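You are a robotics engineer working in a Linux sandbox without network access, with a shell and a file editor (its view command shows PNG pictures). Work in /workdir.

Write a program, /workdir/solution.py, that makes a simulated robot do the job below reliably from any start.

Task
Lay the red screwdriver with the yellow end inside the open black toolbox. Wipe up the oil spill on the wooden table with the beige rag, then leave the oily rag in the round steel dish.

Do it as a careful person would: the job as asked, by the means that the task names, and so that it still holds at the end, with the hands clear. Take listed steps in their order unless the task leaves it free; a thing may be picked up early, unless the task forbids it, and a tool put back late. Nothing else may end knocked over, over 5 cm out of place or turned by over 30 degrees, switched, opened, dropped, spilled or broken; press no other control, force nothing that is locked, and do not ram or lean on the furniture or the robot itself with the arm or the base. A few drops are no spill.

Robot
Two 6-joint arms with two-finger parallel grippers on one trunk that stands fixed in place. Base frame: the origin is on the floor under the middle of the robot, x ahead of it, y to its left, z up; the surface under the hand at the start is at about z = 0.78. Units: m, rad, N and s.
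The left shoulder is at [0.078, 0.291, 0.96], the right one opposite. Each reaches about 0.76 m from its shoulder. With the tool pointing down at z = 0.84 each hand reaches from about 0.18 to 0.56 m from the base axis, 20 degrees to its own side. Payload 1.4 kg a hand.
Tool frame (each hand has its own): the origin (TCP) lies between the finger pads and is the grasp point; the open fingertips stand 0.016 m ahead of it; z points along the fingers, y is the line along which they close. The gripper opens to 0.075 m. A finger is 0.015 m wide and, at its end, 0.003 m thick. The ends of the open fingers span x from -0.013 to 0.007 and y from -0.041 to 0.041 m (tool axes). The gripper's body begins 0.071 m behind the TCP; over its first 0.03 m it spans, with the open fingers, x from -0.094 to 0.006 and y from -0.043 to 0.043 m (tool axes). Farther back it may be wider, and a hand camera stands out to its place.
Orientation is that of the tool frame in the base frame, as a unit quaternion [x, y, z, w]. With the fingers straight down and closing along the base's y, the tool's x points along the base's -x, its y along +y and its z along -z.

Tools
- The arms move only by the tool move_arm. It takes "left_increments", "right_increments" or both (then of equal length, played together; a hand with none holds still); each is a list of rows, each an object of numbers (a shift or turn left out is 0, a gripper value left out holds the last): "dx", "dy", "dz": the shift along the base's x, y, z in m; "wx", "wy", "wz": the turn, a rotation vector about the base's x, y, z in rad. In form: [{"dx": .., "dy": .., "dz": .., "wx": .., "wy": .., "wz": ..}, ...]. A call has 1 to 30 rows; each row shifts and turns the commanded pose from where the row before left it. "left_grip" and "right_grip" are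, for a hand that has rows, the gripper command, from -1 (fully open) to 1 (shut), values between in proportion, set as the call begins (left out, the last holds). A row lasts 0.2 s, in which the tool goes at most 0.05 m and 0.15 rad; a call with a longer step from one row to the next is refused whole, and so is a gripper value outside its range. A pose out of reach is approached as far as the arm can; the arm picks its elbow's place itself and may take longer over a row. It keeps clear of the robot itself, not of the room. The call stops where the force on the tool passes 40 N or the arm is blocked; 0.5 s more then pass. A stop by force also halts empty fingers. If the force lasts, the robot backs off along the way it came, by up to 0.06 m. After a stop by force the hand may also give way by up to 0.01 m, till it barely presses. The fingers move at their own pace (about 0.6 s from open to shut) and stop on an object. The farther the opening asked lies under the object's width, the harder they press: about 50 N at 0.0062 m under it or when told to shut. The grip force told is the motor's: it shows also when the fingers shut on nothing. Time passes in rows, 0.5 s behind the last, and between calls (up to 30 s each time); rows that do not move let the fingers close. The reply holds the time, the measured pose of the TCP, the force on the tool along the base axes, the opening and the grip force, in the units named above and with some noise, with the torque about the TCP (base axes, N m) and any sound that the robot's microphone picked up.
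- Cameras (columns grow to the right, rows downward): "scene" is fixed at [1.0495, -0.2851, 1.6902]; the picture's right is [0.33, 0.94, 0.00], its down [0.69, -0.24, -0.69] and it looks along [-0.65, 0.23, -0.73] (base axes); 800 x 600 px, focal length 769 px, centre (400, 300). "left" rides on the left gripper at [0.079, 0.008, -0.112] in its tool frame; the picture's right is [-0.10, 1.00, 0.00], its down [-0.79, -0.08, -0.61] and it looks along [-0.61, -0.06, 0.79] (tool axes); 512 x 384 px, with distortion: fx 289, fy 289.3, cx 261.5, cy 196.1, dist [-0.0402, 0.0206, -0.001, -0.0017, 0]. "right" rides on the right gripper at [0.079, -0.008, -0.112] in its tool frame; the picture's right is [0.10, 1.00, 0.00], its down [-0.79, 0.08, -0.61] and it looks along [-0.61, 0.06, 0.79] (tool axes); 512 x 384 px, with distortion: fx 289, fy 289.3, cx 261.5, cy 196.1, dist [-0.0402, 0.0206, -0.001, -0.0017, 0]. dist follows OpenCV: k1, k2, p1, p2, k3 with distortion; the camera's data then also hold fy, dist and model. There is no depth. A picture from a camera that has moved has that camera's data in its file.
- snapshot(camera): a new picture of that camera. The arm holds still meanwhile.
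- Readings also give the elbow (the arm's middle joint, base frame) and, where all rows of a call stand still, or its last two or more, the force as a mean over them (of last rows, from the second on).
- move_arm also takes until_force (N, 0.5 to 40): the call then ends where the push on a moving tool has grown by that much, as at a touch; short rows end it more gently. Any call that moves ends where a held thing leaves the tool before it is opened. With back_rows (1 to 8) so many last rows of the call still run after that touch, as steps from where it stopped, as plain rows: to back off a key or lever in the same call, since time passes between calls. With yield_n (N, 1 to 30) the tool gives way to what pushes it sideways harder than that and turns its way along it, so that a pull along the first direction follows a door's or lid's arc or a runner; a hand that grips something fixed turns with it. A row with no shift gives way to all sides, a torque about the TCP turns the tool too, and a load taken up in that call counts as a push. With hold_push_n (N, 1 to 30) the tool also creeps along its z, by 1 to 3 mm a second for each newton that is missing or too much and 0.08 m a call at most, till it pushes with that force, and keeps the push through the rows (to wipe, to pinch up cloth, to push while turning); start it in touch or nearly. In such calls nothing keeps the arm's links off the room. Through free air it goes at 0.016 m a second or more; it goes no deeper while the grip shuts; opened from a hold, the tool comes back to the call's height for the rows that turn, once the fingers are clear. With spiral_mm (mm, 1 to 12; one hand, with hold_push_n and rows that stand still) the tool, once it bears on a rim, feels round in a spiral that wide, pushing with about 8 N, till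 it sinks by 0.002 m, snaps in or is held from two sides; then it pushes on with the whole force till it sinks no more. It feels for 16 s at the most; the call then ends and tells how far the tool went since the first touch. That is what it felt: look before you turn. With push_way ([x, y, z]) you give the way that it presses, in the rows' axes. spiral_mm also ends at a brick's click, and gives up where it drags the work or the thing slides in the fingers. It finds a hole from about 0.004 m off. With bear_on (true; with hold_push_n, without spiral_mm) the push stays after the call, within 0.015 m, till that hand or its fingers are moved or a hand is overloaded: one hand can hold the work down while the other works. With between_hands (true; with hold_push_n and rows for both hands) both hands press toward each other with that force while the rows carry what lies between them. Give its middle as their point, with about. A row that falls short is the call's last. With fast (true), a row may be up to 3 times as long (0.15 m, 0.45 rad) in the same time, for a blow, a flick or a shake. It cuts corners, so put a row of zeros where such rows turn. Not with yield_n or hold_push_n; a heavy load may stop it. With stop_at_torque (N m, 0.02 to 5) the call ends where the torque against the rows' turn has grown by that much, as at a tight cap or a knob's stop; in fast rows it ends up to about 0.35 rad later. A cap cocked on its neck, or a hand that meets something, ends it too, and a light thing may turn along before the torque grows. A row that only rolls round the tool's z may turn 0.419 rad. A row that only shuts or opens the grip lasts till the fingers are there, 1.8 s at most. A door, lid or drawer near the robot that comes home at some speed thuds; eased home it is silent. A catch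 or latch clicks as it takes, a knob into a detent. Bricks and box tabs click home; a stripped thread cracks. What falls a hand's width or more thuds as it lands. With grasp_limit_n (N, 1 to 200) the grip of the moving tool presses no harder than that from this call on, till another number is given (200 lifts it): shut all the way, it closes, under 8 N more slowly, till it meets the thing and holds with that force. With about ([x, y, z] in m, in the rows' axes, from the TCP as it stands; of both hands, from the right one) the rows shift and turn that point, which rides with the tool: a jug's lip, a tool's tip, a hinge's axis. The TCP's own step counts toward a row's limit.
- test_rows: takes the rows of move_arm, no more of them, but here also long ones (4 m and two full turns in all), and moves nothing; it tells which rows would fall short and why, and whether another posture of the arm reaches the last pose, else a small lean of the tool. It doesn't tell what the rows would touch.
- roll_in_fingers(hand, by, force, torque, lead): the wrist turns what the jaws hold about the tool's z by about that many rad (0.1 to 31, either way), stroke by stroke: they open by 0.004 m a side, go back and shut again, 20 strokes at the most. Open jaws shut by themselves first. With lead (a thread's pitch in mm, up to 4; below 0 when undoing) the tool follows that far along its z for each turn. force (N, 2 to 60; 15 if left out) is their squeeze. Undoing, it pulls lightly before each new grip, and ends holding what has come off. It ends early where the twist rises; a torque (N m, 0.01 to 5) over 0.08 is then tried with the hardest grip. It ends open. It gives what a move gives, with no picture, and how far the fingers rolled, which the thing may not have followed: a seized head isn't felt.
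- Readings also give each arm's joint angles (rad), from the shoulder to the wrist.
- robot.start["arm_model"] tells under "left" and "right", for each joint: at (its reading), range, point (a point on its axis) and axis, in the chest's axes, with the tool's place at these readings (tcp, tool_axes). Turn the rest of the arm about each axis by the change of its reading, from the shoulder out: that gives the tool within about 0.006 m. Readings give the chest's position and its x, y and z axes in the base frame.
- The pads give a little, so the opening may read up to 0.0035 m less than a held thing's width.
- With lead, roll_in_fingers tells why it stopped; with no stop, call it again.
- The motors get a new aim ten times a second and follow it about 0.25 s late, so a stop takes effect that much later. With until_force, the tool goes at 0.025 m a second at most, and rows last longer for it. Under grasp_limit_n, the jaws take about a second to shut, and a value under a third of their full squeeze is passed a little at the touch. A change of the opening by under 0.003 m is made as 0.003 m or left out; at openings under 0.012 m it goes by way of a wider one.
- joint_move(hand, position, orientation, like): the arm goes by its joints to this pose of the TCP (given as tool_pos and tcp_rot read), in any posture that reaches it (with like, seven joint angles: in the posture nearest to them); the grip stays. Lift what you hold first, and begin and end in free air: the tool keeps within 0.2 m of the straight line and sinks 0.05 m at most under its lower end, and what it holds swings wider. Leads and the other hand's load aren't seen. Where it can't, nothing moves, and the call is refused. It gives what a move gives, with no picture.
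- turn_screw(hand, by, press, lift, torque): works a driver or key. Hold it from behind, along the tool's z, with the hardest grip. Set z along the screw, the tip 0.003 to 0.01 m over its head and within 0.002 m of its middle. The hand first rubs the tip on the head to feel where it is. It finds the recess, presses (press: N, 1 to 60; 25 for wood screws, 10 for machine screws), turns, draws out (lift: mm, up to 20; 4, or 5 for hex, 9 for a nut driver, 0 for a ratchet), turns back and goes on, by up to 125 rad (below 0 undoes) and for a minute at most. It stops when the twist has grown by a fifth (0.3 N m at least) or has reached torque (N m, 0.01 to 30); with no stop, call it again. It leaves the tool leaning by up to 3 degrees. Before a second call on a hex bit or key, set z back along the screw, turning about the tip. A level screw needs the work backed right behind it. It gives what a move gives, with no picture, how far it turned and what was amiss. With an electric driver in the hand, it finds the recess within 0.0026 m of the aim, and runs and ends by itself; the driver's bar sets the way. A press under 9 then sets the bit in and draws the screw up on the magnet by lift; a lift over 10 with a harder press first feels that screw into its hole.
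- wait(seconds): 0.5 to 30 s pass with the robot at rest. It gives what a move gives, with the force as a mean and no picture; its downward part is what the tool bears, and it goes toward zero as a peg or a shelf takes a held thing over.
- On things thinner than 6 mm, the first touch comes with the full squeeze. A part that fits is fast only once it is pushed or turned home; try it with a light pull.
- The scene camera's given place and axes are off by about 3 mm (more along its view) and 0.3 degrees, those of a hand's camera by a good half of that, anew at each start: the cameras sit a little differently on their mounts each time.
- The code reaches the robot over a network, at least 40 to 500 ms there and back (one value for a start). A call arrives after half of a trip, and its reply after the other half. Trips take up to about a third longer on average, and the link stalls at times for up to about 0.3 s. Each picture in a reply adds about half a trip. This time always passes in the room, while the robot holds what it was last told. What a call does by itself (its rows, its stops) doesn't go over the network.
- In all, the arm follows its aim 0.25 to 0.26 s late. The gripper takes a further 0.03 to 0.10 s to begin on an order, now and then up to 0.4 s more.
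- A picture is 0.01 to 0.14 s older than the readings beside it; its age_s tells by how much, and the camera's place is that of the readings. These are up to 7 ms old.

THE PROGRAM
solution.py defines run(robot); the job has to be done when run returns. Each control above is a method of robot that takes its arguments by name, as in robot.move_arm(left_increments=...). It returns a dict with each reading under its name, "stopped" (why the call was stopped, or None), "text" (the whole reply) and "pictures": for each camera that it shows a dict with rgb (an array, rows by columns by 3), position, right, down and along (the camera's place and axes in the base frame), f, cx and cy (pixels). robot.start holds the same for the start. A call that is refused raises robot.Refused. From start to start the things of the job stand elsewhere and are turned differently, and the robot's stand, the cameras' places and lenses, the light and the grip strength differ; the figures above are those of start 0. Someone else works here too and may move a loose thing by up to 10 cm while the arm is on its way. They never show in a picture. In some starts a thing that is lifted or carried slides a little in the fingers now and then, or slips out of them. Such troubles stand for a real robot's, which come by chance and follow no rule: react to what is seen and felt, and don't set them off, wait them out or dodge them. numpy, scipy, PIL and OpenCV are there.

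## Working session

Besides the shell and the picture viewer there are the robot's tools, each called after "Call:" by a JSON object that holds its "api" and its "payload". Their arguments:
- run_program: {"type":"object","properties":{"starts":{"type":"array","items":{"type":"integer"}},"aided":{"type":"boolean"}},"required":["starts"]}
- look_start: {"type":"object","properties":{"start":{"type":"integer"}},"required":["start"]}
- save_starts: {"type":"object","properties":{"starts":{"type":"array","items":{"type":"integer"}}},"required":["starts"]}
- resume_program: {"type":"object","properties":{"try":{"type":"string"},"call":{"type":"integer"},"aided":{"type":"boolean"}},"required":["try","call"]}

Start 0 reads:
t: 0.0
left_tool_pos: [0.2982, 0.1472, 0.983]
left_tcp_rot: [-0.001, 1.0, -0.002, -0.002]
left_wrist_force: [0.4, 0.4, -0.1]
left_torque: [-0.09, 0.0, 0.01]
left_grip_width: 0.075
left_finger_force: 0.0
left_joint angles: [0.492, 0.19, 0.0, 1.606, 1.349, 1.566, 0.494]
left_elbow: [0.121, 0.2669, 1.2189]
right_tool_pos: [0.3077, -0.128, 0.9826]
right_tcp_rot: [-0.004, 1.0, -0.002, 0.0]
right_wrist_force: [0.4, 0.3, 0.2]
right_torque: [0.0, 0.0, 0.01]
right_grip_width: 0.075
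right_finger_force: 0.1
right_joint angles: [0.536, 0.257, 0.0, 1.524, 1.363, 1.576, 0.527]
right_elbow: [0.1351, -0.2549, 1.2151]
chest position: [0.0001, 0.0, 0.9599]
chest axes: [[1.0, 0.0004, 0.0], [-0.0004, 1.0, 0.0], [0.0, 0.0, 1.0]]
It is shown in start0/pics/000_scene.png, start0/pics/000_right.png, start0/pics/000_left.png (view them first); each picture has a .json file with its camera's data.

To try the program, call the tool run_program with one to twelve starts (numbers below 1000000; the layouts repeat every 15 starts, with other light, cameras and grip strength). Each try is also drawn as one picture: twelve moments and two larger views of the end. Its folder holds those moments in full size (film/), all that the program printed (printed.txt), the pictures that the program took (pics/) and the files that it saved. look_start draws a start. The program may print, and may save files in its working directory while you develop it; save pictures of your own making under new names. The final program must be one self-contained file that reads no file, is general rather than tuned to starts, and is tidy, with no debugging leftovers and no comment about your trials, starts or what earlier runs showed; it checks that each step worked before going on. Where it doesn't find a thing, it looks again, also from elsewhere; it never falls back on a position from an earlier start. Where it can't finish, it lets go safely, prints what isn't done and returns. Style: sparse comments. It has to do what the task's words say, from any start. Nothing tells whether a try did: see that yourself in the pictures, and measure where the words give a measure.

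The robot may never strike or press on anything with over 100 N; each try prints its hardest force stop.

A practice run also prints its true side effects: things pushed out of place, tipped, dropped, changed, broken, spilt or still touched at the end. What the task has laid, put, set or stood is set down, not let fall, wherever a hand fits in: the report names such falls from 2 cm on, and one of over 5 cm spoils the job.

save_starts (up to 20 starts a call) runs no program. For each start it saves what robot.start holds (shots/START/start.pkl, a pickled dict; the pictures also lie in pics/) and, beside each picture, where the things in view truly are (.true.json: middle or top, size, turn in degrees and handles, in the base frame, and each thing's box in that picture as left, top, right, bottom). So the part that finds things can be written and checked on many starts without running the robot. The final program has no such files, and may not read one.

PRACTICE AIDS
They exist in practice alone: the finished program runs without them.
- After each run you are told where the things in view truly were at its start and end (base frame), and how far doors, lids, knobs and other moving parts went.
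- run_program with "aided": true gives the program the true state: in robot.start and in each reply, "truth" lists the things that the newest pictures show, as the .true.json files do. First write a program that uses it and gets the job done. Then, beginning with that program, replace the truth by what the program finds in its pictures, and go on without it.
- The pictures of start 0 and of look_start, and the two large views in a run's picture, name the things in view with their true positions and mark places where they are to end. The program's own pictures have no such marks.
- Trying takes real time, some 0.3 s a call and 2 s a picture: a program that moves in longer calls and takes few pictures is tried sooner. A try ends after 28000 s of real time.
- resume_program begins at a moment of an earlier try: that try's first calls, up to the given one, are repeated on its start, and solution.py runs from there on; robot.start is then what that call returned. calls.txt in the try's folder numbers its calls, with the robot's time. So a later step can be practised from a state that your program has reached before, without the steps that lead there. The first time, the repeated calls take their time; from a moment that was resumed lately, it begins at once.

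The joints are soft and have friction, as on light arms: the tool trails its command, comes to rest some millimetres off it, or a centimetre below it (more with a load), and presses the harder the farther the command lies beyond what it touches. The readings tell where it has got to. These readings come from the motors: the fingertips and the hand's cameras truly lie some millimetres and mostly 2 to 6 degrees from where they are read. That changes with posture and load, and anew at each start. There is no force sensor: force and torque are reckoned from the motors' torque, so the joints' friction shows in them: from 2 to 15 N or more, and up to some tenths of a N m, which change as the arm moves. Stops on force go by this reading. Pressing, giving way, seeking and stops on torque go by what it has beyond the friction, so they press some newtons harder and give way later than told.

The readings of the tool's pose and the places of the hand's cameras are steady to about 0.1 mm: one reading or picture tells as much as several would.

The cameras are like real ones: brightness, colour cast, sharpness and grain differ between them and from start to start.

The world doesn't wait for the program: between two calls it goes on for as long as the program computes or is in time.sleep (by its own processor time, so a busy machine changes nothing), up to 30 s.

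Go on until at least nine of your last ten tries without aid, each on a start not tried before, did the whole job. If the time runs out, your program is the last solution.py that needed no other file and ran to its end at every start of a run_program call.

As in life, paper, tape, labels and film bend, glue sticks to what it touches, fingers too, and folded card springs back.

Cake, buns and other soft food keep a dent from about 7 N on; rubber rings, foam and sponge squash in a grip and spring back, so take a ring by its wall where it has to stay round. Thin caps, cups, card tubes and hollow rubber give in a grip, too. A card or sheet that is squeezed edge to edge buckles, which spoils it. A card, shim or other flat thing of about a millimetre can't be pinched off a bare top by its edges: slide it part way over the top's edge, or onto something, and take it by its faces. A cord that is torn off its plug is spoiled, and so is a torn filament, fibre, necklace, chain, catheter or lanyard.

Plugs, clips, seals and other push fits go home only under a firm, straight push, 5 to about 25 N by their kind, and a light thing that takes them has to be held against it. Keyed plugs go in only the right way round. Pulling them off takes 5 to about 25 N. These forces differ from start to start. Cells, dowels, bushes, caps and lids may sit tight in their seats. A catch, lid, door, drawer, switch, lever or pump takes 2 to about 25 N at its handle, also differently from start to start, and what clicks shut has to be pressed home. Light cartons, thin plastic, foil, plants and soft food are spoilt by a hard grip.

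```bash
cd /workdir; ls -laR . | head -50; cat start0/pics/*.json; nproc; free -g; python3 -c "import cv2, scipy, numpy; print(cv2.__version__, scipy.__version__, numpy.__version__)"
```

```text
.:
total 16
drwxr-xr-x  4 agent agent 4096 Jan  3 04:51 .
drwxr-xr-x 22 root  root  4096 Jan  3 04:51 ..
drwxr-xr-x  2 agent agent 4096 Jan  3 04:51 pics
drwxr-xr-x  3 agent agent 4096 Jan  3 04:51 start0

./pics:
total 8
drwxr-xr-x 2 agent agent 4096 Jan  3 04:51 .
drwxr-xr-x 4 agent agent 4096 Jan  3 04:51 ..

./start0:
total 12
drwxr-xr-x 3 agent agent 4096 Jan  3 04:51 .
drwxr-xr-x 4 agent agent 4096 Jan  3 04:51 ..
drwxr-xr-x 2 agent agent 4096 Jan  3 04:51 pics

./start0/pics:
total 1128
drwxr-xr-x 2 agent agent   4096 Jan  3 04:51 .
drwxr-xr-x 3 agent agent   4096 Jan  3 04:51 ..
-rw-r--r-- 1 agent agent    276 Jan  1  1970 000_left.json
-rw-r--r-- 1 agent agent 279889 Jan  1  1970 000_left.png
-rw-r--r-- 1 agent agent    278 Jan  1  1970 000_right.json
-rw-r--r-- 1 agent agent 272877 Jan  1  1970 000_right.png
-rw-r--r-- 1 agent agent    198 Jan  1  1970 000_scene.json
-rw-r--r-- 1 agent agent 576883 Jan  1  1970 000_scene.png
{"position": [0.22, 0.1554, 1.0952], "right": [0.0968, 0.9953, -0.0026], "down": [0.7908, -0.0754, 0.6075], "along": [0.6045, -0.061, -0.7944], "f": 289.0, "cx": 261.5, "cy": 196.1, "fy": 289.3, "dist": [-0.0402, 0.0206, -0.001, -0.0017, 0], "model": "radial", "age_s": 0.033}{"position": [0.2288, -0.1354, 1.0952], "right": [-0.1051, 0.9945, -0.0047], "down": [0.786, 0.0859, 0.6123], "along": [0.6093, 0.0608, -0.7906], "f": 289.0, "cx": 261.5, "cy": 196.1, "fy": 289.3, "dist": [-0.0402, 0.0206, -0.001, -0.0017, 0], "model": "radial", "age_s": 0.036}{"position": [1.0495, -0.2851, 1.6902], "right": [0.3318, 0.9433, 0.0], "down": [0.6867, -0.2415, -0.6857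], "along": [-0.6468, 0.2275, -0.7279], "f": 769.3, "cx": 400.0, "cy": 300.0, "age_s": 0.098}2
               total        used        free      shared  buff/cache   available
Mem:               3           0           3           0           0           3
Swap:              0           0           0
4.12.0 1.16.1 2.3.5
```

View /workdir/start0/pics/000_scene.png

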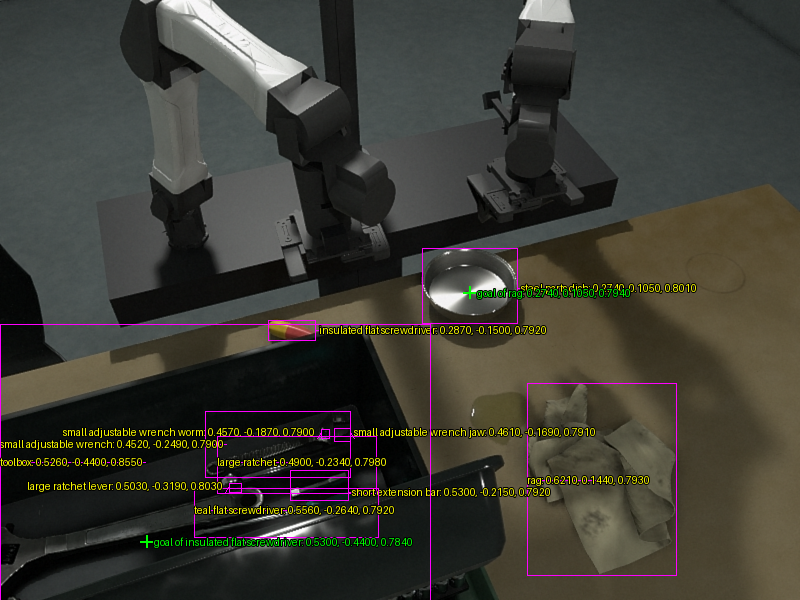

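View /workdir/start0/pics/000_right.png

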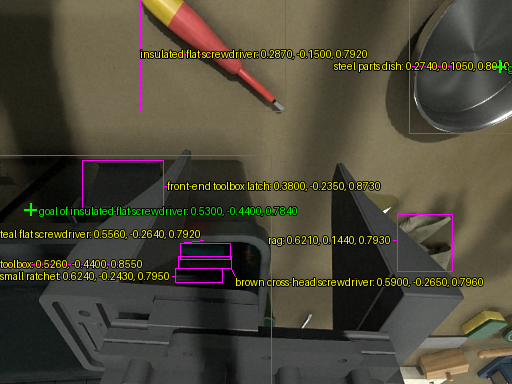

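View /workdir/start0/pics/000_left.png

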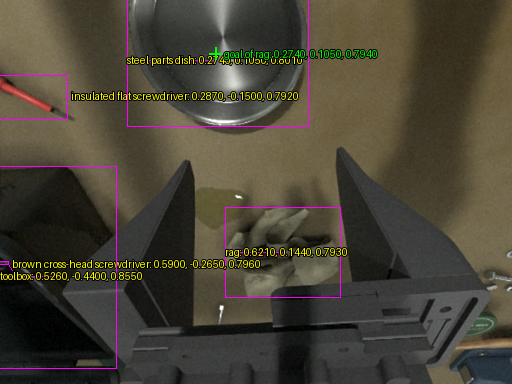

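Call:
{"api": "save_starts", "payload": {"starts": [0,1,2,3,4,5,6,7,8,9,10,11,12,13,14,15,16,17,18,19]}}

```text
shots/0: start.pkl, pics/000_scene.true.json, pics/000_right.true.json, pics/000_left.true.json
shots/1: start.pkl, pics/000_scene.true.json, pics/000_right.true.json, pics/000_left.true.json
shots/2: start.pkl, pics/000_scene.true.json, pics/000_right.true.json, pics/000_left.true.json
shots/3: start.pkl, pics/000_scene.true.json, pics/000_right.true.json, pics/000_left.true.json
shots/4: start.pkl, pics/000_scene.true.json, pics/000_right.true.json, pics/000_left.true.json
shots/5: start.pkl, pics/000_scene.true.json, pics/000_right.true.json, pics/000_left.true.json
shots/6: start.pkl, pics/000_scene.true.json, pics/000_right.true.json, pics/000_left.true.json
shots/7: start.pkl, pics/000_scene.true.json, pics/000_right.true.json, pics/000_left.true.json
shots/8: start.pkl, pics/000_scene.true.json, pics/000_right.true.json, pics/000_left.true.json
shots/9: start.pkl, pics/000_scene.true.json, pics/000_right.true.json, pics/000_left.true.json
shots/10: start.pkl, pics/000_scene.true.json, pics/000_right.true.json, pics/000_left.true.json
shots/11: start.pkl, pics/000_scene.true.json, pics/000_right.true.json, pics/000_left.true.json
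shots/12: start.pkl, pics/000_scene.true.json, pics/000_right.true.json, pics/000_left.true.json
shots/13: start.pkl, pics/000_scene.true.json, pics/000_right.true.json, pics/000_left.true.json
shots/14: start.pkl, pics/000_scene.true.json, pics/000_right.true.json, pics/000_left.true.json
shots/15: start.pkl, pics/000_scene.true.json, pics/000_right.true.json, pics/000_left.true.json
shots/16: start.pkl, pics/000_scene.true.json, pics/000_right.true.json, pics/000_left.true.json
shots/17: start.pkl, pics/000_scene.true.json, pics/000_right.true.json, pics/000_left.true.json
shots/18: start.pkl, pics/000_scene.true.json, pics/000_right.true.json, pics/000_left.true.json
shots/19: start.pkl, pics/000_scene.true.json, pics/000_right.true.json, pics/000_left.true.json
```

```bash
cd /workdir; ls shots/0 shots/0/pics; cat shots/0/pics/000_scene.true.json; python3 -c "
import pickle
s=pickle.load(open('shots/0/start.pkl','rb'))
for k,v in s.items():
    if k!='pictures': print(k,repr(v))
for k,v in s['pictures'].items(): print(k,{a:(b if a!='rgb' else b.shape) for a,b in v.items()})
"
```

```text
shots/0:
pics
start.pkl

shots/0/pics:
000_left.json
000_left.png
000_left.true.json
000_right.json
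000_right.png
000_right.true.json
000_scene.json
000_scene.png
000_scene.true.json
{"time_s": 0.0, "things": [{"name": "insulated flat screwdriver", "centre": [0.287, -0.15, 0.792], "size": [0.167, 0.027, 0.023], "yaw": 51.0, "tilt": 0, "foot_top_z": [0.78, 0.803], "box": [268, 320, 315, 340]}, {"name": "toolbox", "top": [0.53, -0.44, 0.784], "size": [0.224, 0.61], "yaw": -180.0}, {"name": "rag", "centre": [0.621, 0.144, 0.793], "corners": [[0.498, 0.185, 0.794], [0.549, 0.081, 0.787], [0.755, 0.075, 0.781], [0.75, 0.178, 0.788]], "top_z": 0.827, "own_corners": [[0.597, 0.082, 0.781], [0.498, 0.185, 0.794], [0.596, 0.165, 0.805], [0.755, 0.075, 0.781]], "lies_open": 0.27, "box": [527, 383, 676, 575]}, {"name": "parts dish", "top": [0.274, 0.105, 0.794], "size": [0.094, 0.094], "yaw": 152.0}, {"name": "front-end toolbox latch", "centre": [0.38, -0.235, 0.873], "handles": [[0.382, -0.235, 0.854]], "moves": "turns", "axis": [0.0, -1.0, 0.0], "pivot": [0.386, -0.235, 0.898], "now": 165.0, "shut_open": [0.0, 165.0]}, {"name": "steel parts dish", "centre": [0.274, 0.105, 0.801], "size": [0.15, 0.146, 0.042], "yaw": 152.0, "tilt": 0, "foot_top_z": [0.78, 0.822], "box": [422, 248, 517, 323]}, {"name": "small adjustable wrench jaw", "centre": [0.461, -0.169, 0.791], "moves": "slides", "axis": [0.97, -0.26, 0.0], "now": 0.0107, "shut_open": [0.0, 0.023], "box": [334, 428, 350, 441]}, {"name": "small adjustable wrench worm", "centre": [0.457, -0.187, 0.79], "handles": [[0.457, -0.187, 0.79]], "moves": "turns", "axis": [-0.97, 0.26, 0.0], "pivot": [0.457, -0.187, 0.79], "now": 1161.3, "shut_open": [0.0, 2555.0], "box": [321, 429, 329, 438]}, {"name": "small adjustable wrench", "centre": [0.452, -0.249, 0.79], "size": [0.205, 0.053, 0.011], "yaw": 90.0, "tilt": 1, "foot_top_z": [0.782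, 0.797], "box": [205, 411, 350, 477]}, {"name": "large ratchet", "centre": [0.49, -0.234, 0.798], "size": [0.212, 0.035, 0.033], "yaw": -90.0, "tilt": 2, "foot_top_z": [0.778, 0.819], "box": [217, 436, 376, 493]}, {"name": "short extension bar", "centre": [0.53, -0.215, 0.792], "size": [0.075, 0.017, 0.017], "yaw": -90.0, "tilt": 4, "foot_top_z": [0.781, 0.803], "box": [290, 470, 348, 500]}, {"name": "teal flat screwdriver", "centre": [0.556, -0.264, 0.792], "size": [0.237, 0.022, 0.019], "yaw": -97.0, "tilt": 2, "foot_top_z": [0.777, 0.806], "box": [194, 488, 378, 537]}, {"name": "large ratchet lever", "centre": [0.503, -0.319, 0.803], "moves": "turns", "axis": [1.0, 0.0, 0.0], "pivot": [0.501, -0.323, 0.802], "now": 25.0, "shut_open": [-25.0, 25.0], "box": [229, 483, 241, 492]}, {"name": "brown cross-head screwdriver", "centre": [0.59, -0.265, 0.796], "size": [0.24, 0.021, 0.019], "yaw": -90.0, "tilt": 13, "foot_top_z": [0.783, 0.81]}, {"name": "small ratchet", "centre": [0.624, -0.243, 0.795], "size": [0.162, 0.026, 0.025], "yaw": -90.0, "tilt": 2, "foot_top_z": [0.78, 0.81]}, {"name": "toolbox", "centre": [0.526, -0.44, 0.855], "size": [0.289, 0.67, 0.15], "yaw": -180.0, "tilt": 0, "foot_top_z": [0.78, 0.93], "box": [0, 324, 430, 600]}]}stopped None
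text 't: 0.0\nleft_tool_pos: [0.2982, 0.1472, 0.983]\nleft_tcp_rot: [-0.001, 1.0, -0.002, -0.002]\nleft_wrist_force: [0.4, 0.4, -0.1]\nleft_torque: [-0.09, 0.0, 0.01]\nleft_grip_width: 0.075\nleft_finger_force: 0.0\nleft_joint angles: [0.492, 0.19, 0.0, 1.606, 1.349, 1.566, 0.494]\nleft_elbow: [0.121, 0.2669, 1.2189]\nright_tool_pos: [0.3077, -0.128, 0.9826]\nright_tcp_rot: [-0.004, 1.0, -0.002, 0.0]\nright_wrist_force: [0.4, 0.3, 0.2]\nright_torque: [0.0, 0.0, 0.01]\nright_grip_width: 0.075\nright_finger_force: 0.1\nright_joint angles: [0.536, 0.257, 0.0, 1.524, 1.363, 1.576, 0.527]\nright_elbow: [0.1351, -0.2549, 1.2151]\nchest position: [0.0001, 0.0, 0.9599]\nchest axes: [[1.0, 0.0004, 0.0], [-0.0004, 1.0, 0.0], [0.0, 0.0, 1.0]]'
t 0.0
left_tool_pos [0.2982, 0.1472, 0.983]
left_tcp_rot [-0.001, 1.0, -0.002, -0.002]
left_wrist_force [0.4, 0.4, -0.1]
left_torque [-0.09, 0.0, 0.01]
left_grip_width 0.075
left_finger_force 0.0
left_joint angles [0.492, 0.19, 0.0, 1.606, 1.349, 1.566, 0.494]
left_elbow [0.121, 0.2669, 1.2189]
right_tool_pos [0.3077, -0.128, 0.9826]
right_tcp_rot [-0.004, 1.0, -0.002, 0.0]
right_wrist_force [0.4, 0.3, 0.2]
right_torque [0.0, 0.0, 0.01]
right_grip_width 0.075
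right_finger_force 0.1
right_joint angles [0.536, 0.257, 0.0, 1.524, 1.363, 1.576, 0.527]
right_elbow [0.1351, -0.2549, 1.2151]
chest position [0.0001, 0.0, 0.9599]
chest axes [[1.0, 0.0004, 0.0], [-0.0004, 1.0, 0.0], [0.0, 0.0, 1.0]]
arm_model {'left': {'at': [0.49288, 0.18954, 0.0, 1.6064, 1.34931, 1.56521, 0.49358], 'range': [[-2.58309, 3.01942], [-1.53589, 2.05949], [0.0, 0.0], [0.03491, 3.05433], [-1.53589, 1.53589], [0.03491, 3.10669], [-2.05949, 2.05949]], 'point': [[0.06, 0.3, -0.0409], [0.0776, 0.2905, 0.0], [0.0776, 0.2905, 0.0], [0.1214, 0.267, 0.2593], [0.3436, 0.1476, 0.263], [0.3782, 0.1291, 0.1889], [0.3432, 0.1477, 0.1537]], 'axis': [[0.0, 0.0, -1.0], [0.4732, 0.8809, 0.0], [0.0, 0.0, 0.0], [0.4732, 0.8809, 0.0], [0.4732, 0.8809, 0.0], [0.8809, -0.4732, -0.0037], [0.0059, 0.0031, 1.0]], 'slides': [False, False, False, False, False, False, False], 'tcp': [0.2984, 0.1472, 0.023], 'tool_axes': [[-1.0, -0.0006, 0.0059], [-0.0007, 1.0, -0.0031], [-0.0059, -0.0031, -1.0]]}, 'right': {'at': [0.53564, 0.25726, 0.0, 1.5235, 1.36293, 1.57586, 0.52779], 'range': [[-2.58309, 3.01942], [-1.53589, 2.05949], [0.0, 0.0], [0.03491, 3.05433], [-1.53589, 1.53589], [0.03491, 3.10669], [-2.05949, 2.05949]], 'point': [[0.06, -0.3, -0.0409], [0.0772, -0.2898, 0.0], [0.0772, -0.2898, 0.0], [0.1349, -0.2555, 0.2553], [0.3517, -0.1268, 0.2629], [0.3856, -0.1067, 0.1889], [0.3517, -0.1271, 0.1536]], 'axis': [[0.0, 0.0, 1.0], [-0.5104, 0.8599, 0.0], [0.0, 0.0, 0.0], [-0.5104, 0.8599, 0.0], [-0.5104, 0.8599, 0.0], [-0.8599, -0.5104, 0.0021], [0.0008, -0.0054, -1.0]], 'slides': [False, False, False, False, False, False, False], 'tcp': [0.3078, -0.1281, 0.0226], 'tool_axes': [[-1.0, -0.0079, -0.0008], [-0.0079, 1.0, -0.0054], [0.0008, -0.0054, -1.0]]}}
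scene {'position': array([ 1.0495, -0.2851,  1.6902]), 'right': array([0.3318, 0.9433, 0.    ]), 'down': array([ 0.6867, -0.2415, -0.6857]), 'along': array([-0.6468,  0.2275, -0.7279]), 'f': 769.3, 'cx': 400.0, 'cy': 300.0, 'age_s': 0.098, 'rgb': (600, 800, 3)}
right {'position': array([ 0.2288, -0.1354,  1.0952]), 'right': array([-0.1051,  0.9945, -0.0047]), 'down': array([0.786 , 0.0859, 0.6123]), 'along': array([ 0.6093,  0.0608, -0.7906]), 'f': 289.0, 'cx': 261.5, 'cy': 196.1, 'fy': 289.3, 'dist': array([-0.0402,  0.0206, -0.001 , -0.0017,  0.    ]), 'model': 'radial', 'age_s': 0.036, 'rgb': (384, 512, 3)}
left {'position': array([0.22  , 0.1554, 1.0952]), 'right': array([ 0.0968,  0.9953, -0.0026]), 'down': array([ 0.7908, -0.0754,  0.6075]), 'along': array([ 0.6045, -0.061 , -0.7944]), 'f': 289.0, 'cx': 261.5, 'cy': 196.1, 'fy': 289.3, 'dist': array([-0.0402,  0.0206, -0.001 , -0.0017,  0.    ]), 'model': 'radial', 'age_s': 0.033, 'rgb': (384, 512, 3)}
```

```bash
cd /workdir; mkdir -p v; cat > mont.py <<'E'
import pickle,cv2,numpy as np
for g in range(4):
    rows=[]
    for i in range(g*4,g*4+4):
        s=pickle.load(open(f'shots/{i}/start.pkl','rb'))['pictures']
        a=cv2.resize(s['scene']['rgb'],(512,384),interpolation=cv2.INTER_AREA)
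        r=np.hstack([a,s['right']['rgb'],s['left']['rgb']]).copy()
        cv2.putText(r,str(i),(5,25),0,1,(255,255,0),2)
        rows.append(r)
    cv2.imwrite(f'v/m{g}.png',np.vstack(rows)[:,:,::-1])
E
python3 mont.py
```

```text
(no output)
```

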